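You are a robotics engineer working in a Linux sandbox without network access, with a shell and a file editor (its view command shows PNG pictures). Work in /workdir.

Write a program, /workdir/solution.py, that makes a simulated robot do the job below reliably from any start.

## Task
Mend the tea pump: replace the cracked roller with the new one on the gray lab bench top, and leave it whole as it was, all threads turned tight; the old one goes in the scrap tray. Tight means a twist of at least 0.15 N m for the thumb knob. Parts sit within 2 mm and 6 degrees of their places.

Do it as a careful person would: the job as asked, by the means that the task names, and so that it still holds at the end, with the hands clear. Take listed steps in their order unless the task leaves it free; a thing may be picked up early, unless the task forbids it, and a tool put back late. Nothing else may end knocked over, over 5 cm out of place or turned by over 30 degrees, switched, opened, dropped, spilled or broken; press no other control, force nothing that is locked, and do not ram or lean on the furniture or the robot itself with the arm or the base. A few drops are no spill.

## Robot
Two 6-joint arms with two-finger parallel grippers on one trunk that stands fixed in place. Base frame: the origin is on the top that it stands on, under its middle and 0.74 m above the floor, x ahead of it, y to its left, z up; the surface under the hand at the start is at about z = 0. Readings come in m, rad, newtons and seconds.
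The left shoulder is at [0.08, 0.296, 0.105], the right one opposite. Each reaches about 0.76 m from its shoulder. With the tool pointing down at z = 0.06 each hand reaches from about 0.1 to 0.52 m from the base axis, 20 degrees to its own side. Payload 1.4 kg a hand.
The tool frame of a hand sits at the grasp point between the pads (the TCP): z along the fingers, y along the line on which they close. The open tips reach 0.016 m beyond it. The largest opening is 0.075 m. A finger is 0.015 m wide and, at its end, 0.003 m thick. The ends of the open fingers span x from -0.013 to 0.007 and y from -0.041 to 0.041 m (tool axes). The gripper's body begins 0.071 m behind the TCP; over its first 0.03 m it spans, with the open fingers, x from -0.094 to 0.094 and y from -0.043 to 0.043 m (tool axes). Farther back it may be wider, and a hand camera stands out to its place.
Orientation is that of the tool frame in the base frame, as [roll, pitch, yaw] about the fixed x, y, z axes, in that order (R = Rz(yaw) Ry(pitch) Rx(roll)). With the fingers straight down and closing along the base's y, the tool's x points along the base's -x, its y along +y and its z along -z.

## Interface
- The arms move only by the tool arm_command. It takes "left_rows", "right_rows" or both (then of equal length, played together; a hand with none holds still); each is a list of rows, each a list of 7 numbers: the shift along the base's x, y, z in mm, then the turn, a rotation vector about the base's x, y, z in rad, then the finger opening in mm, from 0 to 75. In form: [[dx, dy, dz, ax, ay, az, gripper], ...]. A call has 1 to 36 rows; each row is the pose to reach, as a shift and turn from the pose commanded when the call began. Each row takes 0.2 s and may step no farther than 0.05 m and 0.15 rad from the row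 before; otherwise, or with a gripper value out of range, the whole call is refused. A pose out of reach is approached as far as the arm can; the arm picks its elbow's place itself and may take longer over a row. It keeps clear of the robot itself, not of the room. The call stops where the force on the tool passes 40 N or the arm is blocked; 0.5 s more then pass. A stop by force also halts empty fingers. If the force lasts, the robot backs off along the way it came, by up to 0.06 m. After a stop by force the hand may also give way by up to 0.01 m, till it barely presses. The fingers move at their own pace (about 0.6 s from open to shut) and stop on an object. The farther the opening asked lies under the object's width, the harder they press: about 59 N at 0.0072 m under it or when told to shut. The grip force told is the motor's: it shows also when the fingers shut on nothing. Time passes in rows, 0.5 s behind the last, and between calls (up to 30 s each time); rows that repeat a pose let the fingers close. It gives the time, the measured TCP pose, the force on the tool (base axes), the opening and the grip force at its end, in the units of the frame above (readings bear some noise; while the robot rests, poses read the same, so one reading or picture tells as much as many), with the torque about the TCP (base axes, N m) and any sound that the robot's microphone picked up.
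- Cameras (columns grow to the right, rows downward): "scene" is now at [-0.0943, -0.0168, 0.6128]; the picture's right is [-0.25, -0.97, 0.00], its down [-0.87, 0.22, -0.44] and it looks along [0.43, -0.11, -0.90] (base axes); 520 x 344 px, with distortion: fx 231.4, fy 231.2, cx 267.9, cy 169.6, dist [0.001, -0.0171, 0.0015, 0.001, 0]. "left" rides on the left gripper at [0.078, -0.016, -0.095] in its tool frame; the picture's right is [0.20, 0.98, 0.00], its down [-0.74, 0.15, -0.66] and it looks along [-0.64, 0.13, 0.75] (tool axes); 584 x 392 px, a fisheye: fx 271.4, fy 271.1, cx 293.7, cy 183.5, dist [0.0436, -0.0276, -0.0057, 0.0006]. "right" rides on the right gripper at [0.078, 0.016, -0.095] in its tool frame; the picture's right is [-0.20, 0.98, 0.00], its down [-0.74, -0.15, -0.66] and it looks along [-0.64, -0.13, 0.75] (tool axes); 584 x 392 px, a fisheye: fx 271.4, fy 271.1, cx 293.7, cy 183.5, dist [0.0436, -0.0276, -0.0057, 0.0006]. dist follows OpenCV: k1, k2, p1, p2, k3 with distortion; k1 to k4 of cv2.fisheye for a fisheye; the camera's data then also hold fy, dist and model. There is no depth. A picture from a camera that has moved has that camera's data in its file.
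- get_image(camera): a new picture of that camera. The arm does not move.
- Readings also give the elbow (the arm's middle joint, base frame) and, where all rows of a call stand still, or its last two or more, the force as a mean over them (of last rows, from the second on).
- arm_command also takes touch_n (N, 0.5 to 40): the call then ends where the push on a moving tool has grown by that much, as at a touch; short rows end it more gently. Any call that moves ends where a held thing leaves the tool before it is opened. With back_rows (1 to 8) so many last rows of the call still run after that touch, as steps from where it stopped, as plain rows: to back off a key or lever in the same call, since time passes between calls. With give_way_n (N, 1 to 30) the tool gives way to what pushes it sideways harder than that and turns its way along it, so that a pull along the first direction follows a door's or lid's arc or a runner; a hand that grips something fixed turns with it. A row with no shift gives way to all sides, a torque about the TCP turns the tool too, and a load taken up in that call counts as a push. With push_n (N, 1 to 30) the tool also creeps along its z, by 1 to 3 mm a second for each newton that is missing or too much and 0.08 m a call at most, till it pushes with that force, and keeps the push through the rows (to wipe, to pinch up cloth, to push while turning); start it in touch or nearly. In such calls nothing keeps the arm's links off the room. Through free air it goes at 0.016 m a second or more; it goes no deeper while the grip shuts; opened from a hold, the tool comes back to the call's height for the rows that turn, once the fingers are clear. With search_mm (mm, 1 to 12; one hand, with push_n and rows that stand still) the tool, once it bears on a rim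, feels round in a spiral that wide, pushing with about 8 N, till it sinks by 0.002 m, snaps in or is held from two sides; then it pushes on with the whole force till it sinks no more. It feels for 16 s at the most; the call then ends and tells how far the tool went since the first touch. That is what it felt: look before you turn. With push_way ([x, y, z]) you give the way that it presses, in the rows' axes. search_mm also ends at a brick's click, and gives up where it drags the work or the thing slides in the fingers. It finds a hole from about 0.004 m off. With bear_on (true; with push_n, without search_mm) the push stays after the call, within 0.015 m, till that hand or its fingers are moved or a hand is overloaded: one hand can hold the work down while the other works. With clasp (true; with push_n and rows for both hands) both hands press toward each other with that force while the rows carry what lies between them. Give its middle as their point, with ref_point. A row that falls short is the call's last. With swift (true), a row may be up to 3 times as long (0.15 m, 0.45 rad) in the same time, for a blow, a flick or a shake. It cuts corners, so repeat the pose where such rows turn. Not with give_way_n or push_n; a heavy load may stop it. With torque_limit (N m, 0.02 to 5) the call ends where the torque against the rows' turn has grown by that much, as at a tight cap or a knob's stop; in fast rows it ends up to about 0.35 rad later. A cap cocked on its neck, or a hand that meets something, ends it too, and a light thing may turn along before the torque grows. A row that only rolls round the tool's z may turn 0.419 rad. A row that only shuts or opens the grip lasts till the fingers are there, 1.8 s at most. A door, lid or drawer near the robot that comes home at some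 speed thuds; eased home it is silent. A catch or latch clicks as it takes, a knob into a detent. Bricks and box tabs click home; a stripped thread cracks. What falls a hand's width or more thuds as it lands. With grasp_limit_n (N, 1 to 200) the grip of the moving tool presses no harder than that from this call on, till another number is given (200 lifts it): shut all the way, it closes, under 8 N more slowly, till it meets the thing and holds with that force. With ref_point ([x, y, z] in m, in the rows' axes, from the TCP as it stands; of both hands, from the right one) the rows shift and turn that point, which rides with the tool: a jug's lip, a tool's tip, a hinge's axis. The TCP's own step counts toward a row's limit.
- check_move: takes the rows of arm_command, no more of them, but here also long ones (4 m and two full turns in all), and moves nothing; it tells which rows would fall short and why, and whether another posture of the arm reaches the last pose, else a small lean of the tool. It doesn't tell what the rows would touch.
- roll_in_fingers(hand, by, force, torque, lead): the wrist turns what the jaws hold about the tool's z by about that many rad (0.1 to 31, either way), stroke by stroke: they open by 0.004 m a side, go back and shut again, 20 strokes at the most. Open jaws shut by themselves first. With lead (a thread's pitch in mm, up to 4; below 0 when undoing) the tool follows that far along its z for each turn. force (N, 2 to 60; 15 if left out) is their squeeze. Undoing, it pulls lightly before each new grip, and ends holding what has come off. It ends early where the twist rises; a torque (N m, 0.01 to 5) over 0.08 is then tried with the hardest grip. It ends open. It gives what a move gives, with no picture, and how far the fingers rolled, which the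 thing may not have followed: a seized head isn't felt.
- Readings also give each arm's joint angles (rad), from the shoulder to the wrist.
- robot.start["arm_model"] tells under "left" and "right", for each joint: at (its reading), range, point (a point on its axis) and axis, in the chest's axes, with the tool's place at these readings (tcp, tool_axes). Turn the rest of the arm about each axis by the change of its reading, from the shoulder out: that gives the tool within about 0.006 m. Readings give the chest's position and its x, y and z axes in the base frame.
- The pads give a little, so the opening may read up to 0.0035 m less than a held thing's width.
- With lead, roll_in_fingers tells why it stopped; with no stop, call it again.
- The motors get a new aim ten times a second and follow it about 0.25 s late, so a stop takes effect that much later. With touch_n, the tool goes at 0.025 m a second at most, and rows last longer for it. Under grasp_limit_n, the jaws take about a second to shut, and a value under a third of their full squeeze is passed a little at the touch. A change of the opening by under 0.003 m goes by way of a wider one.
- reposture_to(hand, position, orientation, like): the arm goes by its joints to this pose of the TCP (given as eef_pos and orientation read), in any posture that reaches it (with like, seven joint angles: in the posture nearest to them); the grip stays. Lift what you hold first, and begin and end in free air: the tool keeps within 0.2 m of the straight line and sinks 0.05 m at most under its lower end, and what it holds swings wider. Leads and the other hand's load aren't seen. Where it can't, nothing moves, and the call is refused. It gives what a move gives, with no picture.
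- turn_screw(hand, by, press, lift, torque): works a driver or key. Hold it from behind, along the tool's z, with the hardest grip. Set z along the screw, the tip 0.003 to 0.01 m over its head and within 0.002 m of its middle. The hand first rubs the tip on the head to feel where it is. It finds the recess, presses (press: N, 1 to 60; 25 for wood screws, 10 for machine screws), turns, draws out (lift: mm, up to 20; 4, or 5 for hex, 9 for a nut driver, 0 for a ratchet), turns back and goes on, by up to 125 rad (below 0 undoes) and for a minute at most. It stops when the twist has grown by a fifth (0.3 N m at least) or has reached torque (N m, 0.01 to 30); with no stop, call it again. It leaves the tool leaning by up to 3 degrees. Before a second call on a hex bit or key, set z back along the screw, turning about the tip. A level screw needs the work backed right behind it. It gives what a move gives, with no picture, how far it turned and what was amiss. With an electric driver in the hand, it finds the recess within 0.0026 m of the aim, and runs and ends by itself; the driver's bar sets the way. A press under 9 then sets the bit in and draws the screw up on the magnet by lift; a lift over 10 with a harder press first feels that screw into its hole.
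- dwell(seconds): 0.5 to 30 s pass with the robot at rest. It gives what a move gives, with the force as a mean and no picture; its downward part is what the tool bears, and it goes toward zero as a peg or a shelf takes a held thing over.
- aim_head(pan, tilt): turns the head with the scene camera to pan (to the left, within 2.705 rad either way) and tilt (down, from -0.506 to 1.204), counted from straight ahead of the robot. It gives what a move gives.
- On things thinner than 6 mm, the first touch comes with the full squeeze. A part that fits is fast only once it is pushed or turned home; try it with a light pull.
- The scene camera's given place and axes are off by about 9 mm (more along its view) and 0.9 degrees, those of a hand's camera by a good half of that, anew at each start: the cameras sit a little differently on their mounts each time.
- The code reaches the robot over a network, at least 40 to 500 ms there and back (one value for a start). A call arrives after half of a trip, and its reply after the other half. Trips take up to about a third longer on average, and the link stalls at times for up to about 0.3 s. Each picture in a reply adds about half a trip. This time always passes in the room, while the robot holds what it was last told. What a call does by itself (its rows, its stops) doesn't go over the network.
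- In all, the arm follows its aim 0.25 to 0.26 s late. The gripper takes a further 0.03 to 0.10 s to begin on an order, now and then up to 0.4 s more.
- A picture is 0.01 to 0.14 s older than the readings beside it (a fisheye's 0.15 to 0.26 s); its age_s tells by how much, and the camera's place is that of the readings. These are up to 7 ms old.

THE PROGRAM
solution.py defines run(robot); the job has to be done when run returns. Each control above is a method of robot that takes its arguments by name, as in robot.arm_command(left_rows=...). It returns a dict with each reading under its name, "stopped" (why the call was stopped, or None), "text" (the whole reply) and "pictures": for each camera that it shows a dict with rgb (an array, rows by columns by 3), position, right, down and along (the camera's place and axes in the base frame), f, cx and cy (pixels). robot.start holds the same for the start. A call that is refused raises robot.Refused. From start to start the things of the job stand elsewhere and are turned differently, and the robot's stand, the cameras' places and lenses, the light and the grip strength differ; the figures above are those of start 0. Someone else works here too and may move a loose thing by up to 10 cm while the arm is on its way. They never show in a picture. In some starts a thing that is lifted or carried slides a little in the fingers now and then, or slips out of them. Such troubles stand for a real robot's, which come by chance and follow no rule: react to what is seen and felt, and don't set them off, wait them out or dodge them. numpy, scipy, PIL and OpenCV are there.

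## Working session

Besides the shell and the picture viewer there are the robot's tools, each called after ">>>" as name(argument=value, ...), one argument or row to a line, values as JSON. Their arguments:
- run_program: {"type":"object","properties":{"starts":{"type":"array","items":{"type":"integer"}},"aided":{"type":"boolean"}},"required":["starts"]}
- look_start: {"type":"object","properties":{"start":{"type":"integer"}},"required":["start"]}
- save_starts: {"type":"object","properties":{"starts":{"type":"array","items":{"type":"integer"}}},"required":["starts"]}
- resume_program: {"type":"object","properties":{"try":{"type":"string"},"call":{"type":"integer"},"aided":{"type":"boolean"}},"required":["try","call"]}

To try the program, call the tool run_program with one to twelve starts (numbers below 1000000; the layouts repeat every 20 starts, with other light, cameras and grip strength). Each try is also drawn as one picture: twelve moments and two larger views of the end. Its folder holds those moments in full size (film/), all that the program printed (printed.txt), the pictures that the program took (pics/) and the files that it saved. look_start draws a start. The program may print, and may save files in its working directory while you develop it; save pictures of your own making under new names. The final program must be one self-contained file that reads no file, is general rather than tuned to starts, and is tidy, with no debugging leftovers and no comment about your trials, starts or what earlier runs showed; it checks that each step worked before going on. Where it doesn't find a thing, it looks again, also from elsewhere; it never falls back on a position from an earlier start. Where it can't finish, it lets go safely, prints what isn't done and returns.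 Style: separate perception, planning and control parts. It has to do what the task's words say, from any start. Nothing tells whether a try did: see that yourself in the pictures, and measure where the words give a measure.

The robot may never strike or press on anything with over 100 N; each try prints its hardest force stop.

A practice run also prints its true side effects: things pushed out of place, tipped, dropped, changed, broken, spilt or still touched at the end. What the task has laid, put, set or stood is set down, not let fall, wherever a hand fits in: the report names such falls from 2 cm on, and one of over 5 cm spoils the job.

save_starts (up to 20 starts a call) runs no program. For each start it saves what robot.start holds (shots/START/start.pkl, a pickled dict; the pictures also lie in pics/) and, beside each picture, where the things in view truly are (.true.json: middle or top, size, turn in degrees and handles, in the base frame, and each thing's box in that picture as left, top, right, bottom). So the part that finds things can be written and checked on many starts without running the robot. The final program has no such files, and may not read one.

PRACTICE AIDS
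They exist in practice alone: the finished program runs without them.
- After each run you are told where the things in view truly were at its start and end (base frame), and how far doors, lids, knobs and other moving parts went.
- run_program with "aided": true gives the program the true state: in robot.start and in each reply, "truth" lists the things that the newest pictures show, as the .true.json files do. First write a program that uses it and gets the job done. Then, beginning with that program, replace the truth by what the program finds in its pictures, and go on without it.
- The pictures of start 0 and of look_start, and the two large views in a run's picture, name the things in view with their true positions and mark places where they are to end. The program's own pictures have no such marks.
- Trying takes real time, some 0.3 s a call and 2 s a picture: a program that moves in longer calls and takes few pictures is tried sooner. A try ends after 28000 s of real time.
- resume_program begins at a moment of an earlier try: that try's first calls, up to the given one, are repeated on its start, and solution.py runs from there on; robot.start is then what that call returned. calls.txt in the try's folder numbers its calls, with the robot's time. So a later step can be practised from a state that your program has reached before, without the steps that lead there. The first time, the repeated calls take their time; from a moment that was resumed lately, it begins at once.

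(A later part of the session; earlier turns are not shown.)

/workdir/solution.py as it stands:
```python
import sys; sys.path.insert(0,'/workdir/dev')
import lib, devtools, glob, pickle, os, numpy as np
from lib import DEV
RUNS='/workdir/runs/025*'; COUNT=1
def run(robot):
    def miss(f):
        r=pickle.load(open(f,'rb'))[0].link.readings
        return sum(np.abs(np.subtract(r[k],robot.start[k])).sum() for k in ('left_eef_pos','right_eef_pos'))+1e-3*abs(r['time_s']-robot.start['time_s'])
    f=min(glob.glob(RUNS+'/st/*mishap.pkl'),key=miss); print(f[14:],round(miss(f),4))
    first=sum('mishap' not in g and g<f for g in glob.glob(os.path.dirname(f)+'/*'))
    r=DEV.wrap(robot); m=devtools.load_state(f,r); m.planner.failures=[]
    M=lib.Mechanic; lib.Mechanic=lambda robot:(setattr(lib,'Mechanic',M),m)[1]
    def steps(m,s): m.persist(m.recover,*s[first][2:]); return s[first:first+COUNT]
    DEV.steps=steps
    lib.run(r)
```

```bash
cd /workdir; ls; ls dev src 2>/dev/null; wc -l src/*.py dev/src/*.py 2>/dev/null; cat dev/final.sh; cat dev/build.sh
```

```text
__pycache__
banked_017.py
dev
header.txt
pics
runs
shots
solution.py
src
src_v1
start0
v
dev:
__pycache__
ba.py
ba0.py
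ba2.py
build.sh
devtools.py
driver_drop.py
driver_full.py
driver_res.py
e1.py
e2.py
e3.py
e4.py
e5.py
ed.py
ex.py
f1.py
f2.py
fake.py
fake2.py
final.sh
fp.py
held.py
k1.py
k2.py
k3.py
kin.py
lg.py
lib.py
m1.pkl
m1.py
m2.pkl
m2.py
mc.py
mc2.py
mc3.py
mont.py
moved.py
p1.py
p2.py
p3.py
p4.py
p5.py
p6.py
rl.py
rs.py
sc.py
slides.py
sm.py
t1.py
t2.py
t3.py
t4.py
truth.py
vis0.py

src:
10_geometry.py
20_catalogue.py
30_perception.py
35_finding.py
40_kinematics.py
50_planning.py
60_hand.py
70_job.py
  278 src/10_geometry.py
  180 src/20_catalogue.py
  268 src/30_perception.py
  210 src/35_finding.py
  143 src/40_kinematics.py
  199 src/50_planning.py
  250 src/60_hand.py
  447 src/70_job.py
 1975 total
#!/bin/bash
cd /workdir; cat header.txt src/*.py | grep -v '#DEV$' > solution.py; python -m py_compile solution.py && wc -l solution.py; grep -n "DEV\|save_state" solution.py
#!/bin/bash
# dev library = all sources with the DEV lines
cd /workdir; (echo "from devtools import DEV, save_state"; cat src/*.py) > dev/lib.py
```

```bash
cd /workdir; cat header.txt src/10_geometry.py src/20_catalogue.py
```

```text
"""Mends the tea pump: takes it apart, swaps the cracked roller for the new one and puts it together again.

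Perception fits the outlines of known shapes to the pictures. The pump serves as the landmark by which
each hand learns where it truly is. Planning chooses hands, grasps, ways and parking places. Control
moves the hands, checks each step by sight or by feel, and recovers from mishaps.
"""

import contextlib
import copy
import functools
import itertools
from dataclasses import dataclass, replace

import cv2
import numpy as np
from scipy import ndimage
from scipy.spatial.transform import Rotation


# ======================================================================================
# Geometry (mm and rad; a pose is a 4 x 4 matrix, a twist is a shift and then a turn)
# ======================================================================================

DEG, QUARTER = np.pi / 180, np.pi / 2
UP = np.array([0.0, 0.0, 1.0])


def make_pose(position=(0, 0, 0), turn=(0, 0, 0)):
    pose = np.eye(4)
    pose[:3, :3] = cv2.Rodrigues(np.array(turn, float))[0]
    pose[:3, 3] = position
    return pose


def upright(x, y, z, yaw=0.0):
    return make_pose((x, y, z), (0, 0, yaw))


def inverse(pose):
    result = np.eye(4)
    result[:3, :3] = pose[:3, :3].T
    result[:3, 3] = -pose[:3, :3].T @ pose[:3, 3]
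    return result


def apply(pose, points):
    return np.asarray(points, float) @ pose[:3, :3].T + pose[:3, 3]


def turn_vector(matrix):
    return Rotation.from_matrix(matrix).as_rotvec()


def twisted(pose, twist):
    """The pose moved by a twist given in its own axes."""
    return pose @ make_pose(twist[:3], twist[3:])


def twist_between(start, end):
    step = inverse(start) @ end
    return np.r_[step[:3, 3], turn_vector(step[:3, :3])]


def shifted(pose, shift):
    return make_pose(shift) @ pose


def raised(pose, height):
    return shifted(pose, height * UP)


def swung(pose, angle):
    """The pose turned about the vertical through its origin."""
    return upright(*pose[:3, 3], angle) @ shifted(pose, -pose[:3, 3])


def part_way(start, goal, share):
    turn = turn_vector(start[:3, :3].T @ goal[:3, :3])
    return shifted(start @ make_pose(turn=share * turn), share * (goal - start)[:3, 3])


def between(start, goal, step, turn_step):
    """Poses along the straight way to the goal, the start left out."""
    twist = twist_between(start, goal)
    count = int(max(np.linalg.norm(twist[:3]) / step, np.linalg.norm(twist[3:]) / turn_step)) + 1
    return [part_way(start, goal, (number + 1) / count) for number in range(count)]


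def yaw_of(pose):
    return np.arctan2(pose[1, 0], pose[0, 0])


def heading(yaw):
    return np.array([np.cos(yaw), np.sin(yaw), 0.0])


def wrap(angle, period=2 * np.pi):
    return (angle + period / 2) % period - period / 2


def unit(vectors):
    return vectors / np.maximum(np.linalg.norm(vectors, axis=-1, keepdims=True), 1e-12)


def tilt_of(pose):
    return np.arccos(np.clip(pose[2, 2], -1, 1))


def attitude(yaw, tilt):
    return upright(0, 0, 0, yaw) @ make_pose(turn=(tilt, 0, 0))


def squared(pose):
    """The attitude nearest to a pose in which a thing stands, lies on its side or is upside down."""
    quarters = round(tilt_of(pose) / QUARTER)
    return attitude(np.arctan2(pose[0, 2], -pose[1, 2]) if quarters == 1 else yaw_of(pose), quarters * QUARTER)


def apart(first, second):
    """The distance between two poses, seen from above."""
    return np.linalg.norm(first[:2, 3] - second[:2, 3])


def difference(first, second):
    """How unlike two poses are, in mm; a turn counts with the way of a point 30 mm from its axis."""
    return np.linalg.norm(twist_between(first, second) * (1, 1, 1, 30, 30, 30))


def level_grid(centre, radius, cell, height=0.0):
    """A square of points on a level plane, as rows (along y) by columns (along x) by 3."""
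    steps = cell * np.arange(-int(radius / cell), int(radius / cell) + 1)
    x, y = np.meshgrid(centre[0] + steps, centre[1] + steps)
    return np.dstack([x, y, np.full_like(x, height)])


def spread(*sigmas):
    """A covariance of independent values."""
    return np.diag(np.square(np.array(sigmas, float)))


def carried(covariance, pose):
    """The covariance of a frame's twist, in the axes of a body that rides in it at this pose."""
    back = pose[:3, :3].T
    adjoint = np.block([[back, -back @ np.cross(np.eye(3), pose[:3, 3])], [np.zeros((3, 3)), back]])
    return adjoint @ covariance @ adjoint.T


# ======================================================================================
# Shapes
# ======================================================================================

class Box:
    """A block with rounded edges, aligned with the axes of its body."""

    def __init__(self, colour, low, high, bevel=0.0, traced=True):
        self.colour, self.bevel, self.traced = colour, bevel, traced
        self.low, self.high = np.array(low, float), np.array(high, float)
        self.foot, self.top = low[2], high[2]

    def beside(self, points):
        """How far each point lies outside the solid, seen from above."""
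        beyond = np.maximum(self.low[:2] - points[..., :2], points[..., :2] - self.high[:2])
        return np.linalg.norm(np.maximum(beyond, 0), axis=-1) + np.minimum(beyond.max(-1), 0)

    def corners(self):
        return np.array(list(itertools.product(*zip(self.low, self.high))))

    def distance(self, eye, rays):
        """How far each ray runs before it meets the solid."""
        rays = np.where(np.abs(rays) < 1e-9, 1e-9, rays)
        first, second = (self.low - eye) / rays, (self.high - eye) / rays
        enter, leave = np.minimum(first, second).max(1), np.maximum(first, second).min(1)
        return np.where((enter < leave) & (enter > 0), enter, np.inf)

    def outline(self, eye):
        """Points on the silhouette, their tangents and their outward normals."""
        corners = np.array([self.low + self.bevel, self.high - self.bevel])
        faces_eye = np.array([eye < corners[0], eye > corners[1]])
        points, tangents = [], []
        for along, first, second in ((0, 1, 2), (1, 2, 0), (2, 0, 1)):
            count = int((self.high[along] - self.low[along]) / 3.3)
            for i, j in itertools.product((0, 1), repeat=2):
                if faces_eye[i, first] != faces_eye[j, second]:
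                    line = np.zeros((count, 3))
                    line[:, along] = np.linspace(*corners[:, along], count + 2)[1:-1]
                    line[:, first], line[:, second] = corners[i, first], corners[j, second]
                    points.append(line)
                    tangents.append(np.tile(np.eye(3)[along], (count, 1)))
        points, tangents = np.concatenate(points), np.concatenate(tangents)
        normals = outward_normals(eye, points, tangents, points - corners.mean(0))
        return points + self.bevel * normals, tangents, normals


class Cylinder:
    """A round solid along the z axis of its body."""

    def __init__(self, colour, radius, foot, top, centre=(0, 0), bevel=0.0, traced=True):
        self.colour, self.bevel, self.traced = colour, bevel, traced
        self.radius, self.foot, self.top = radius, foot, top
        self.centre = np.array(centre, float)

    def beside(self, points):
        return np.linalg.norm(points[..., :2] - self.centre, axis=-1) - self.radius

    def corners(self):
        return np.array([(*(self.centre + self.radius * heading(angle)[:2]), height)
                         for angle in np.arange(16) * np.pi / 8 for height in (self.foot, self.top)])

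    def distance(self, eye, rays):
        offset, flat = eye[:2] - self.centre, rays[:, :2]
        square = np.maximum((flat ** 2).sum(1), 1e-12)
        middle = -(flat @ offset) / square
        chord = middle ** 2 - (offset @ offset - self.radius ** 2) / square
        half = np.sqrt(np.maximum(chord, 0))
        slope = np.where(np.abs(rays[:, 2]) < 1e-9, 1e-9, rays[:, 2])
        first, second = (self.foot - eye[2]) / slope, (self.top - eye[2]) / slope
        enter = np.maximum(middle - half, np.minimum(first, second))
        leave = np.minimum(middle + half, np.maximum(first, second))
        return np.where((chord > 0) & (enter <= leave) & (enter > 0), enter, np.inf)

    def outline(self, eye):
        radius, foot, top = self.radius - self.bevel, self.foot + self.bevel, self.top - self.bevel
        toward = eye[:2] - self.centre
        angles = np.linspace(0, 2 * np.pi, 12 + 3 * int(self.radius + 0.5), endpoint=False)
        radial = np.c_[np.cos(angles), np.sin(angles)]
        wall_seen = radial @ toward > radius
        points, tangents = [], []
        for height, end_seen in ((top, eye[2] > top), (foot, eye[2] < foot)):
            rim = radial[wall_seen != end_seen]
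            points.append(np.c_[self.centre + radius * rim, np.full(len(rim), height)])
            tangents.append(np.c_[-rim[:, 1], rim[:, 0], np.zeros(len(rim))])
        if wall_seen.any():
            heights = np.linspace(foot, top, int((self.top - self.foot) / 2.3) + 2)[1:-1]
            for side in (-1, 1):
                angle = np.arctan2(toward[1], toward[0]) + side * np.arccos(radius / np.hypot(*toward))
                spot = self.centre + radius * np.array([np.cos(angle), np.sin(angle)])
                points.append(np.c_[np.tile(spot, (len(heights), 1)), heights])
                tangents.append(np.tile(UP, (len(heights), 1)))
        points, tangents = np.concatenate(points), np.concatenate(tangents)
        normals = outward_normals(eye, points, tangents, points - np.r_[self.centre, (foot + top) / 2])
        return points + self.bevel * normals, tangents, normals


class Circle:
    """A round mark on a level face, such as the mouth of a hole. It hides nothing."""

    traced = True

    def __init__(self, colour, radius, height, centre=(0, 0), bevel=0.0, arc=(0, 2 * np.pi), count=12):
        self.colour, self.radius, self.height, self.bevel = colour, radius, height, bevel
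        self.centre, self.arc, self.count = np.array(centre, float), arc, count

    def distance(self, eye, rays):
        return np.full(len(rays), np.inf)

    def outline(self, eye):
        angles = np.linspace(*self.arc, self.count, endpoint=False)
        radial = np.c_[np.cos(angles), np.sin(angles), np.zeros(len(angles))]
        points = np.r_[self.centre, self.height] + self.radius * radial
        tangents = np.cross(UP, radial)
        normals = outward_normals(eye, points, tangents, radial)
        return points + self.bevel * normals, tangents, normals


class Ridge:
    """A straight silhouette edge, with a point of the solid that lies behind it."""

    traced = True

    def __init__(self, colour, start, end, inside, count):
        self.colour, self.count = colour, count
        self.start, self.end, self.inside = (np.array(point, float) for point in (start, end, inside))

    def distance(self, eye, rays):
        return np.full(len(rays), np.inf)

    def outline(self, eye):
        points = np.linspace(self.start, self.end, self.count + 2)[1:-1]
        tangents = np.tile(unit(self.end - self.start), (self.count, 1))
        return points, tangents, outward_normals(eye, points, tangents, points - self.inside)


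def outward_normals(eye, points, tangents, outward):
    normals = unit(np.cross(tangents, points - eye))
    return normals * np.sign((normals * outward).sum(1))[:, None]


# ======================================================================================
# The pump and the hand. The world's origin is on the bench under the pump's shaft, x runs
# toward its hose wall, y along its bridge. A part's origin is the middle of its underside.
# ======================================================================================

@dataclass(eq=False)
class Body:
    """Solids that move as one. A body is recognised by the top face of its first solid."""

    solids: list
    pose: np.ndarray = None
    name: str = ""
    period: float = 0.0  # the turn after which it looks the same; 0 if it is round

    def holes(self):
        return [solid for solid in self.solids if solid.colour == "hole"]

    def bulk(self):
        return [solid for solid in self.solids if not isinstance(solid, Circle)]

    def clearance(self, points):
        """How far each world point is from the body and, if that is upright, from the room under it."""
        local = apply(inverse(self.pose), points)
        level, depth = local[..., 2], np.inf if tilt_of(self.pose) < 10 * DEG else 0.0
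        return np.min([np.maximum(solid.beside(local), np.maximum(solid.foot - depth - level, level - solid.top))
                       for solid in self.bulk()], axis=0)

    def at(self, pose):
        return replace(self, pose=pose)


@dataclass(eq=False)
class Part(Body):
    width: float = 0.0  # between the fingers
    pinch: float = 0.0  # the height at which it is gripped
    tips: tuple = ()  # the heights of the tips of the posts over which it goes
    tumbles: tuple = ()  # the tilts at which it can rest and look otherwise than upright
    threaded: bool = False
    snaps: bool = False
    seat: np.ndarray = None  # its pose in the whole pump
    fast: bool = False  # it has been pressed or screwed home
    adrift: bool = False  # it has been handled, and not since been seen to stand on the bench or in its seat

    @property
    def height(self):
        return self.solids[0].top

    @property
    def gape(self):
        """The opening with which the fingers pass round it."""
        return self.width + 12

    def middle(self):
        return apply(self.pose, self.height / 2 * UP)

    def levels(self):
        """The heights of its corners."""
        return np.concatenate([apply(self.pose, solid.corners())[:, 2] for solid in self.bulk()])

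    def tumbled(self):
        return bool(self.tumbles) and tilt_of(self.pose) > QUARTER / 2

    def askew(self):
        return tilt_of(self.pose) > 8 * DEG and not self.tumbled()

    def on_side(self):
        return self.tumbled() and tilt_of(self.pose) < 1.5 * QUARTER

    def span(self, tool):
        """Its size between the fingers of a tool."""
        return self.height if abs(tool[:3, 1] @ self.pose[:3, 2]) > 0.7 else self.width

    def on_post(self):
        return self.seat is not None and apart(self.pose, self.seat) < 2.5 and tilt_of(self.pose) < 15 * DEG

    def seated(self):
        return self.on_post() and abs(self.pose[2, 3] - self.seat[2, 3]) < 2

    def seen_at(self, pose):
        """Takes on a pose or, of those that look the same, the one nearest to its last."""
        yaw = 0.0 if self.pose is None else yaw_of(inverse(pose) @ self.pose)
        self.pose = pose @ upright(0, 0, 0, yaw - (wrap(yaw, self.period) if self.period else 0))

    def put_on(self, foot, turned):
        """The pose in which, turned like that, it touches a level face and has its middle over the foot."""
        part = self.at(turned)
        return shifted(turned, np.subtract(foot, (*part.middle()[:2], part.levels().min())))

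    def seated_at(self, spot, height):
        return replace(self, pose=upright(*spot, height), seat=upright(*spot, height))


STUDS = [(0.0, 56.0), (0.0, -56.0)]
PINS = [(19 * np.cos(angle), 19 * np.sin(angle)) for angle in (np.pi, np.pi / 3, -np.pi / 3)]
SHAFT = (0.0, 0.0)
STUD_TIP, SHAFT_TIP, PIN_TIP = 125.0, 116.5, 97.5
ROLLER_SEAT, DISC_SEAT, COLLAR_SEAT, BRIDGE_SEAT, KNOB_SEAT = 65.0, 89.0, 97.0, 108.0, 116.0
THREAD_LENGTH, THREAD_PITCH = 5.0, 0.8
TRAY_FLOOR = 4.0

PUMP = Body([
    Box("blue", (-45.6, -67.75, 52.4), (61.9, 67.75, 60), bevel=1.25),
    Box("blue", (52.4, -43.9, 54), (62, 43.9, 82), bevel=0.4),
    Box("wood", (-59.6, -84.7, 0), (74.7, 84.7, 12.1), bevel=1.2),
    Box("wood", (-38, -65, 10), (54, 65, 52), traced=False),
    Cylinder("blue", 43, 58, 73.5, traced=False),
    Circle("wood", 35.25, 75.15, bevel=-0.5, arc=(QUARTER, 3 * QUARTER), count=60),
    *[Cylinder("steel", 7, 58, BRIDGE_SEAT, stud, traced=False) for stud in STUDS],
    *[Cylinder("steel", 2.5, 58, STUD_TIP, stud, traced=False) for stud in STUDS],
    *[Cylinder("steel", 2.5, 58, PIN_TIP, pin, traced=False) for pin in PINS],
    Cylinder("steel", 3, 58, SHAFT_TIP, traced=False),
], np.eye(4), "pump", 2 * np.pi)

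TRAY = Part([Box("yellow", (-40, -55, 0), (40, 55, 25), bevel=2.0)], None, "scrap tray", np.pi)
TRAY_SHELL = Body([Box("yellow", (-40, -55, 0), (40, 55, TRAY_FLOOR)),
                   *[Box("yellow", (x - 2, -55, 0), (x + 2, 55, 25)) for x in (-38, 38)],
                   *[Box("yellow", (-40, y - 2, 0), (40, y + 2, 25)) for y in (-53, 53)]])

MAST = Body([Cylinder("mast", 50, 0, 45), Cylinder("mast", 38, 45, 100), Cylinder("mast", 22, 100, 600)])
PEDESTAL = Body([Cylinder("arm", 56, 0, 150)])
RESTING_ARM = Body([Box("arm", (-95, -48, -300), (250, 48, 200))])  # with the room under it, in tool axes

KNOB = Part([Cylinder("black", 11.93, 3.9, 14, bevel=1.0), Cylinder("black", 7, 0, 4, traced=False),
             Circle("bore", 2.6, 14), Circle("bore", 2.6, 0)],
            None, "thumb knob", 0.0, 24, 7.0, (STUD_TIP,), (QUARTER, np.pi), threaded=True)
BRIDGE = Part([Box("metal", (-16, -68, 0), (16, 68, 8), bevel=0.3),
               *[Circle("hole", 3.85, 8, spot) for spot in (SHAFT, *STUDS)]],
              None, "bridge", np.pi, 32, 5.0, (STUD_TIP, SHAFT_TIP))
COLLAR = Part([Cylinder("red", 11, 0, 10.5, bevel=0.5), Circle("hole", 3.4, 10.5)],
              None, "shaft collar", 0.0, 22, 6.0, (SHAFT_TIP,), (QUARTER,), snaps=True)
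DISC = Part([Cylinder("yellow", 27, 0, 8, bevel=0.2), Circle("hole", 3.5, 8),
             *[Circle("hole", 3.1, 8, pin) for pin in PINS]],
            None, "rotor disc", 2 * np.pi / 3, 54, 5.3, (SHAFT_TIP, PIN_TIP))
ROLLER = Part([Cylinder("white", 9, 0, 24, bevel=0.5), Circle("hole", 3.1, 24, count=26)],
              None, "new roller", 0.0, 18, 18.5, (PIN_TIP,), (QUARTER,))
CRACKED = replace(ROLLER, solids=[Cylinder("brown", 9, 0, 24, bevel=0.5), *ROLLER.holes()], name="cracked roller")

FINGER_CORNERS = np.array([(-50.26, 2.2, -35.0), (-6.94, -0.25, 13.67), (5.62, 0.4, 16.11),
                           (6.2, 2.79, 14.63), (6.27, 7.51, -12.38), (6.15, 23.53, -50.69)])
FINGER_PIECES = [
    np.vstack([FINGER_CORNERS[1:5], [(6.2, 0, -12.4), (-30, 1, -12.4), (-30, 7.5, -12.4)]]),
    np.vstack([FINGER_CORNERS[[0, 4, 5]], [(6.2, 0, -12.4), (-30, 1, -12.4), (6, 0, -72), (6, 26, -72), (6, 27, -55),
                                           (-80, 2, -70)]]),
]
PALM = np.array([(x, y, z) for x, z in ((8, -66), (8, -100)) for y in np.linspace(-60, 60, 7)])
TIP_REACH = 15.5
SHUT, WIDE_OPEN = 0.0, 75.0
PINCH = np.array([0.0, 0.0, TIP_REACH - 4])
ROLL_AXIS = np.array([-44.0, 0.0, 0.0])
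WRIST_SKIN = np.array([*itertools.product(np.linspace(-95, 30, 6), (-32, 0, 32), (-136, -200, -265)),
                       *itertools.product(np.linspace(50, 250, 11), (-32, 32), (-240,))])


def on_finger(points, sign, opening):
    """Points of one finger, in tool axes."""
    return (np.asarray(points, float) + (0, opening / 2, 0)) * (1, sign, 1)


def finger_outline(opening):
    ridges = []
    for sign in (-1, 1):
        corners, inside = on_finger(FINGER_CORNERS, sign, opening), on_finger((-3, 3, -20), sign, opening)
        for start, end, count in zip(corners, corners[1:], (24, 5, 1, 12, 20)):
            ridges.append(Ridge("black", start, end, inside, count))
    return ridges


@functools.lru_cache
def hand_skin(opening):
    """Points all over the fingers, the gripper's body and its camera, in tool axes."""
    finger = []
    for depth in (*np.arange(TIP_REACH, -20, -3.0), *np.arange(-24, -70, -8.0)):
        back = -7 - 0.89 * (TIP_REACH - depth)
        thickness = np.interp(depth, (-70, -50.7, -12.4, TIP_REACH), (27, 23.5, 7.5, 2.8))
        finger += [(x, y, depth) for x in np.linspace(back, 6.2, 3 - int(back / 4)) for y in (0, thickness)]
    body = itertools.product(np.linspace(-94, 8, 9), np.linspace(-45, 45, 8), (-68, -100))
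    camera = itertools.product(np.linspace(20, 96, 7), (-26, -9, 9, 26), (-86, -115))
    return np.vstack([on_finger(finger, -1, opening), on_finger(finger, 1, opening), list(body), list(camera)])
```

```bash
cd /workdir; cat src/70_job.py
```

```text
# ======================================================================================
# Control: thumb knobs
# ======================================================================================

TIGHT_TWIST = 0.26  # N m as read, which includes the wrist's friction
BRISK_TURN = 0.36  # rad a row
LEAD = THREAD_PITCH * STROKE / (2 * np.pi)
THREAD_STROKES = round(THREAD_LENGTH / LEAD)
OFF, ON = 1, -1


class KnobTurner:
    """Turns a knob stroke by stroke. The fingers are round it, turned by an angle from the middle of the stroke."""

    def __init__(self, knob, grasp, angle):
        self.knob, self.grasp, self.hand, self.angle = knob, grasp, grasp.hand, angle

    def _tool(self, angle):
        return self.grasp.turned(angle).tool(self.knob)

    def _swing(self, end, grip, rise=0.0, press=0.0):
        """Poses and grips that turn the hand to an angle."""
        start, self.angle = self.angle, end
        shares = np.linspace(0, 1, int(abs(end - start) / BRISK_TURN) + 2) if end != start else []
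        return [(raised(self._tool(start + share * (end - start)), share * rise - press * (share > 0)), grip) for share in shares]

    def _check_grip(self):
        if not self.hand.grips(self.knob):
            raise Mishap("the fingers missed the thumb knob")

    def _strokes_undone(self):
        return (self.knob.pose[2, 3] - KNOB_SEAT) / LEAD

    def _spin(self, way, count, press=0.0):
        """Brisk strokes. Screwing on, the grip slips before the thread is strained."""
        hand, rows = self.hand, []
        for _ in range(count):
            rows += [(self._tool(self.angle), SHUT if rows else hand.grip)]
            rows += self._swing(-way * STROKE / 2, self.knob.gape) + self._swing(way * STROKE / 2, SHUT, way * LEAD, press)
            self.knob.pose = raised(self.knob.seat, np.clip((self._strokes_undone() + way) * LEAD, 0, THREAD_LENGTH))
        stopped = hand.play(*zip(*rows, rows[-1]), swift=True, grasp_limit_n=FIRM_GRIP if way == OFF else LIGHT_GRIP)
        DEV.say('spin', hand.link.readings['time_s'], hand.opening(), DEV.tw(rows[-1][0], hand.pose()), hand.value('contact_force'), hand.value('wrist_torque')[2])  #DEV
        if stopped:
            raise Mishap(f"the turning was stopped: {stopped}")
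        self._check_grip()

    def _follows_pull(self):
        """Whether the gripped knob comes up with a light pull."""
        start = self.hand.pose()
        self.hand.move(raised(start, 10), step=4)
        lift = self.hand.pose()[2, 3] - start[2, 3]
        DEV.say('pull', lift, self.hand.value('contact_force'))  #DEV
        if lift > 4:
            self.knob.pose = raised(self.knob.pose, lift)
        return lift > 4

    def unscrew(self):
        """Turns the knob till it is free. Gives the grasp in which it is then held."""
        for _ in range(2 * THREAD_STROKES):
            left = THREAD_LENGTH / LEAD - self._strokes_undone()
            self._spin(OFF, 2 if left > 2 else 1)
            if left < 3 and self._follows_pull():
                return self.grasp.turned(self.angle)
        raise Mishap("the thumb knob does not come off")

    def screw_down(self):
        """Starts the knob on its thread, runs it down and tightens it."""
        self.hand.load, self.knob.pose = None, raised(self.knob.seat, THREAD_LENGTH)
        for _ in range(2):
            self._spin(ON, 2, press=4.0)
        if self._follows_pull():
            self.hand.take_hold(self.knob, self.grasp.turned(self.angle))
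            raise Mishap("the thumb knob does not catch on its thread")
        while self._strokes_undone() > 1:
            self._spin(ON, 2)
        self._tighten()

    def _grip_anew(self):
        rows = [(self._tool(self.angle), SHUT), *self._swing(STROKE / 2, self.knob.gape)]
        self.hand.play(*zip(*rows, rows[-1]), swift=True)
        self.hand.settle(self._tool(self.angle), 1.5)
        self.hand.set_grip(SHUT, grasp_limit_n=HARDEST_GRIP)
        self._check_grip()

    def _tighten(self):
        """Turns the knob on bit by bit, till it withstands the wanted twist in the mean of several readings."""
        twists = [0.0] * 4
        for _ in range(6 * THREAD_STROKES):
            step = np.interp(twists[-1], (0.08, 0.15, 0.45), (19, 9, 2)) * DEG
            if self.angle - step < -STROKE / 2:
                self._grip_anew()
            self.angle -= step
            self.hand.move(self._tool(self.angle + step / 2), self._tool(self.angle))
            twists.append(self.hand.value("wrist_torque")[2])
            DEV.say('tighten', self.angle / DEG, twists[-1], self.hand.value('finger_force'), DEV.tw(self._tool(self.angle), self.hand.pose()))  #DEV
            if np.mean(twists[-4:]) > TIGHT_TWIST:
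                return
        raise Mishap("the thumb knob does not get tight")


# ======================================================================================
# Control: the skills
# ======================================================================================

ATTEMPTS = 5
BENCH_RADIUS = 420.0


class Mechanic:
    """Finds, takes, lays down and fits the parts, and checks each of these."""

    def __init__(self, robot):
        self.link, self.workplace = Link(robot), Workplace()
        self.hands = []
        self.planner = Planner(self.workplace, self.hands)
        self.scene_base = None

    # Getting ready

    def survey(self):
        """Finds the pump, calibrates both hands on it, maps the bench and finds the tray and the new roller."""
        self.scene_base = self._locate_base()
        self.hands[:] = [Hand(self.link, side, self.planner, self.scene_base) for side in ("left", "right")]
        views = [self.scene_view()]
        for hand in self.hands:
            hand.move(hand.over(hand.pose()), hand.rest_pose(), grip=WIDE_OPEN)
            hand.resting = True
        for hand in self.hands:
            self._calibrate(hand)
            views.append(self.scene_view())
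            hand.rest()
        views.append(self.scene_view())
        needed = self.workplace.tray, self.workplace.new_roller
        for part in needed:
            part.pose = next(iter(self.workplace.glimpses(views[-1], part, np.zeros(3), BENCH_RADIUS)), None)
        for view in views:
            self.workplace.map_bench(view)
        for part in needed:
            self.locate(part)

    def _locate_base(self):
        for pan, tilt in ((None, None), (0.0, 1.05), (0.4, 0.95), (-0.4, 0.95)):
            if pan is not None:
                self.link.call("aim_head", pan=pan, tilt=tilt)
            base = find_pump(self.link.view("scene"), Workplace().bodies())
            if base is not None:
                return base
        raise Mishap("the pump is not in sight")

    def _calibrate(self, hand):
        for yaw in (0.9, -0.9, 0.0):
            if hand.calibrate_camera():
                break
            hand.move(hand.rest_pose() @ upright(0, 0, 0, yaw))
        else:
            raise Mishap(f"the {hand.side} camera does not show the fingers")
        sightings = 0
        for twist, height in ((0.0, 195), (-0.9, 175), (0.9, 165), (0.4, 190), (-0.4, 190)):
            self.overlook(hand, PUMP.pose, twist, height)
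            sightings += hand.anchored
            if sightings == 3:
                return
        raise Mishap(f"the {hand.side} camera does not show the pump")

    def use(self, hand):
        """Gets the other hand out of this one's way."""
        for other in self.hands:
            if other is not hand:
                other.rest()
        return hand

    def handiest(self, place):
        """The hand to look at a place with: the one that carries something, or else the nearer."""
        return self.use(min(self.hands, key=lambda hand: (
            hand.load is None, apart(place, make_pose(hand.model.foot())) + 60 * hand.resting)))

    # Finding

    def scene_view(self):
        return self.link.view("scene").moved(self.scene_base)

    def overlook(self, hand, place, twist, height=170.0):
        hand.travel(self.planner.vantage(hand, place, twist, height), SHUT if hand.load else WIDE_OPEN)
        return hand.look()

    def _lookouts(self, part):
        """Where to look for a part, and from which side: its last place, the head's glimpses, all round the pump."""
        if part.pose is not None:
            yield from itertools.product([part.pose], (0.0, 0.9, -0.9))
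        self.use(None)
        yield from itertools.product(self.workplace.glimpses(self.scene_view(), part, np.zeros(3), BENCH_RADIUS), [0.0])
        yield from itertools.product([make_pose(150 * heading(yaw)) for yaw in YAWS[3::6]], (0.6, -0.6))

    def locate(self, part):
        for place, twist in self._lookouts(part):
            with contextlib.suppress(OutOfReach):
                pose = self.workplace.search(self.overlook(self.handiest(place), place, twist), part, place[:3, 3], 180)
                if pose is not None:
                    return part.seen_at(pose)
        raise Mishap(f"the {part.name} is not in sight")

    def spot(self, hand, part, may_be_hidden=False):
        """Takes a fresh look at a part from where a hand is. Tells how far the part has moved."""
        view, last = hand.look(), part.pose
        pose = last if part.on_post() else self.workplace.follow(view, part)
        if pose is not None:
            part.seen_at(pose)
        elif not may_be_hidden:
            raise Mishap(f"the {part.name} is not where it was")
        return difference(last, part.pose)

    def inspect_rollers(self):
        """Tells the cracked roller from the others by its brown stain."""
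        rollers = self.workplace.rollers
        for twist in (0.0, 0.8, -0.8):
            view = self.overlook(self.handiest(PUMP.pose), PUMP.pose, twist, 160)
            shares = [brownness(view, roller, self.workplace.bodies(roller)) for roller in rollers]
            DEV.say('brown', shares)  #DEV
            brown = [roller for roller, share in zip(rollers, shares) if share is not None and share > 0.5]
            if len(brown) == 1:
                return self.workplace.mark_cracked(brown[0])
        raise Mishap("no roller looks cracked")

    # Taking and laying down

    def reach_round(self, part, goal):
        """Brings open fingers round a part, and plans anew whenever it has moved. Gives the grasp."""
        for _ in range(ATTEMPTS):
            grasp = self.planner.grasp(part, goal)
            if grasp is None:
                raise Mishap(f"no hand gets at the {part.name}")
            self.planner.failures.append(grasp.tool(part))
            if self.approach(part, grasp):
                return grasp
        raise Mishap(f"the {part.name} keeps moving")

    def approach(self, part, grasp):
        """Lowers open fingers round a part, with looks on the way. Tells whether the part has stayed put."""
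        hand = self.use(grasp.hand)
        above = part.levels().max() - apply(part.pose, part.pinch * UP)[2] + 10
        high = max(above, BRIDGE_SEAT + 8 - part.pose[2, 3]) if part.on_post() else 60
        hand.travel(raised(grasp.tool(part), high), part.gape)
        if self.spot(hand, part) > 8:
            return False
        hand.move(raised(grasp.tool(part), above), step=12)
        if self.spot(hand, part) > 8:
            return False
        hand.settle(raised(grasp.tool(part), above), 2.0)
        hand.nudge(grasp.tool(part), 4)
        if not part.on_post() and self.spot(hand, part, may_be_hidden=True) > 4:
            return False
        hand.settle(grasp.tool(part), 0.9)
        return True

    def take(self, part, goal=None):
        """Takes a part off the pump or the bench. Gives the grasp."""
        grasp = self.reach_round(part, goal)
        hand, part.adrift, part.fast = grasp.hand, True, False
        if part.threaded and part.on_post():
            grasp = KnobTurner(part, grasp, 0.0).unscrew()
        hand.take_hold(part, grasp)
        hand.rise(part.pose @ inverse(hand.hold), lift_needed(part), 5)
        hand.look()
        self.planner.failures.clear()
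        return grasp

    def fetch(self, part, goal):
        """Takes a part so that it can go to a goal, first laying it down anew while it lies awkwardly."""
        for _ in range(ATTEMPTS):
            if (part.on_post() or not part.adrift) and self.planner.grasp(part, goal):
                return self.take(part, goal)
            self.park(self.take(part).hand)
        raise Mishap(f"the {part.name} cannot be taken the right way round")

    def bring(self, hand, options, height):
        """Carries the part in a hand to some height over the easiest of some poses. Gives that pose."""
        pose = self.planner.release(hand, options)
        if pose is None:
            raise Mishap(f"the {hand.load.name} cannot be put there as it is held")
        hand.travel(raised(pose, height) @ inverse(hand.hold))
        return pose

    def set_down(self, hand, pose):
        """Lowers the part in a hand till the surface bears it, lets go and sees how it stands."""
        part = hand.load
        hand.move(raised(pose, 8) @ inverse(hand.hold), step=10)
        hand.look()
        hand.nudge(raised(pose, -3) @ inverse(hand.hold), 2.5)
        for depth in (1.0, 4.0):
            DEV.say('down', depth, part.pose[:3, 3], hand.value('contact_force'))  #DEV
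            if part.pose[2, 3] < pose[2, 3] - depth:
                hand.move(raised(hand.aimed_pose(), -3))
        if part.pose[2, 3] > pose[2, 3] + 6:
            self.workplace.block_under(part)
            raise Mishap(f"something is in the way under the {part.name}")
        hand.let_go(part)
        floor = part.at(pose).levels().min()
        part.pose = part.put_on((*part.middle()[:2], floor), squared(part.pose))
        self.spot(hand, part)
        part.adrift = floor > 1 or tilt_of(part.pose) > 10 * DEG

    def park(self, hand):
        pose = self.bring(hand, self.planner.parking(hand), 50)
        hand.look()
        self.set_down(hand, pose)

    def remove(self, part):
        if part.on_post() or part.adrift:
            self.park(self.take(part).hand)

    def scrap(self, part, tray):
        if self.workplace.in_tray(part):
            return
        hand = self.fetch(part, raised(tray.pose, TRAY_FLOOR)).hand
        for _ in range(ATTEMPTS):
            pose = self.bring(hand, fitting_poses(part, upright(*tray.pose[:2, 3], TRAY_FLOOR)), 50)
            if self.spot(hand, tray) < 8:
                break
        self.set_down(hand, pose)
        self.spot(hand, tray)
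        if not self.workplace.in_tray(part):
            raise Mishap(f"the {part.name} is not in the {tray.name}")

    # Fitting

    def fit(self, part):
        if part.fast and part.seated():
            return
        grasp = self.fetch(part, part.seat)
        hand, options = grasp.hand, fitting_poses(part, part.seat)
        if part.threaded:
            grasp = self.planner.stroke(part, grasp)
            options = [(0.0, swung(part.seat, yaw_of(grasp.turned(STROKE / 2).tool(part.at(part.seat)) @ hand.hold)))]
        seat = self.bring(hand, options, max(part.tips[0], SHAFT_TIP) + 10 - part.seat[2, 3])
        hand.look()
        for tip in part.tips:
            self.thread_over(hand, raised(seat, tip - seat[2, 3]))
        if not part.threaded:
            self.press_home(hand, seat)
        elif tilt_of(grasp.tool(part) @ hand.hold) < 4 * DEG:
            KnobTurner(part, grasp, STROKE / 2).screw_down()
        else:
            raise Mishap(f"the {part.name} has tilted in the fingers")
        part.fast = True
        hand.let_go(part)
        self.check_seated(hand, part, seat)

    def thread_over(self, hand, on_tip):
        """Gets the part in a hand over a tip: by sight, and by feeling round where it stops on it."""
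        part = hand.load
        for _ in range(ATTEMPTS):
            hand.move(raised(on_tip, 3) @ inverse(hand.hold), step=4)
            hand.look()
            hand.settle(raised(on_tip, 2.5) @ inverse(hand.hold), 0.5)
            hand.nudge(raised(on_tip, -7) @ inverse(hand.hold), 1.5)
            DEV.say('thread', DEV.tw(on_tip, part.pose), part.pose[:3, 3], hand.value('contact_force'))  #DEV
            if part.pose[2, 3] < on_tip[2, 3] - 2.5:
                return
            hand.look(pressing=True)
            pressed = raised(on_tip, -7) @ inverse(hand.hold)
            spiral = [shifted(pressed, (1 + angle / 4.5) * heading(angle)) for angle in np.arange(32) * 30 * DEG]
            hand.move(*spiral, pressed, step=5)
            DEV.say('spiral', DEV.tw(on_tip, part.pose), part.pose[:3, 3], hand.value('contact_force'))  #DEV
            if part.pose[2, 3] < on_tip[2, 3] - 2.5:
                return
            hand.move(raised(on_tip, 9) @ inverse(hand.hold), step=4)
        raise Mishap(f"the {part.name} does not go on")

    def press_home(self, hand, seat):
        """Pushes harder and harder, till the part in a hand is down or is heard to snap in."""
        part = hand.load
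        for depth in (7.0, 12.0, 17.0):
            hand.move(raised(seat, -depth) @ inverse(hand.hold), step=2.5)
            DEV.say('press', depth, DEV.tw(seat, part.pose), hand.value('contact_force'))  #DEV
            if "snap" in self.link.readings["text"] if part.snaps else part.pose[2, 3] < seat[2, 3] + 0.5:
                return

    def check_seated(self, hand, part, seat):
        part.pose = seat
        fit = refine(hand.look(), part, self.workplace.bodies(part), ON_POST)
        if fit.support < 0.6 or not part.at(fit.pose).seated():
            raise Mishap(f"the {part.name} is not seen to sit in its place")
        part.adrift = False

    # Recovering

    def persist(self, skill, *parts):
        """Does a skill with some parts; after a mishap, recovers and tries again. Tells whether it worked."""
        for attempt in range(ATTEMPTS):
            try:
                if attempt:
                    self.recover(*parts)
                skill(*parts)
                return True
            except Mishap as mishap:
                print(f"Setback: {mishap}.")
                DEV.say('MISHAP', mishap); save_state(self, 'mishap')  #DEV
        return False

    def recover(self, *parts):
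        """Frees the hands and finds out where some parts are."""
        for hand in self.hands:
            if not hand.resting:
                hand.back_off()
            if hand.load:
                hand.look()
                self.park(hand)
        for part in parts:
            if part.adrift or not part.on_post():
                self.locate(part)

    def stand_down(self):
        """Takes both hands to rest. A part that could not be parked is lowered onto what is under it."""
        for hand in self.hands:
            part = hand.load
            if part:
                floor = floor_under(part.middle(), self.workplace.bodies(part))
                hand.move(raised(hand.pose(), floor - part.levels().min() - 2), step=4)
                hand.let_go(part)
        self.use(None)


# ======================================================================================
# The job
# ======================================================================================

def run(robot):
    mechanic = Mechanic(robot)
    things = mechanic.workplace
    stack = [*things.knobs, things.bridge, things.collar, things.disc]
    steps = [("finding the pump, the scrap tray and the new roller", mechanic.survey),
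             *[(f"taking off the {part.name}", mechanic.remove, part) for part in stack],
             ("finding the cracked roller", mechanic.inspect_rollers),
             ("scrapping the cracked roller", mechanic.scrap, things.cracked_roller, things.tray),
             *[(f"fitting the {part.name}", mechanic.fit, part) for part in (things.new_roller, *reversed(stack))]]
    steps = DEV.steps(mechanic, steps)  #DEV
    undone, stuck = [], False
    for name, skill, *parts in steps:
        if stuck or not mechanic.persist(skill, *parts):
            undone.append(name)
            stuck = stuck or not mechanic.persist(mechanic.recover) or skill != mechanic.scrap or parts[0].on_post()
        DEV.say('=====', name, undone, mechanic.link.readings['time_s'], DEV.cpu()); save_state(mechanic, skill.__name__)  #DEV
    if not mechanic.persist(mechanic.stand_down):
        undone.append("getting the hands clear")
    print(f"Not done: {'; '.join(undone)}." if undone else "The pump is mended.")
```

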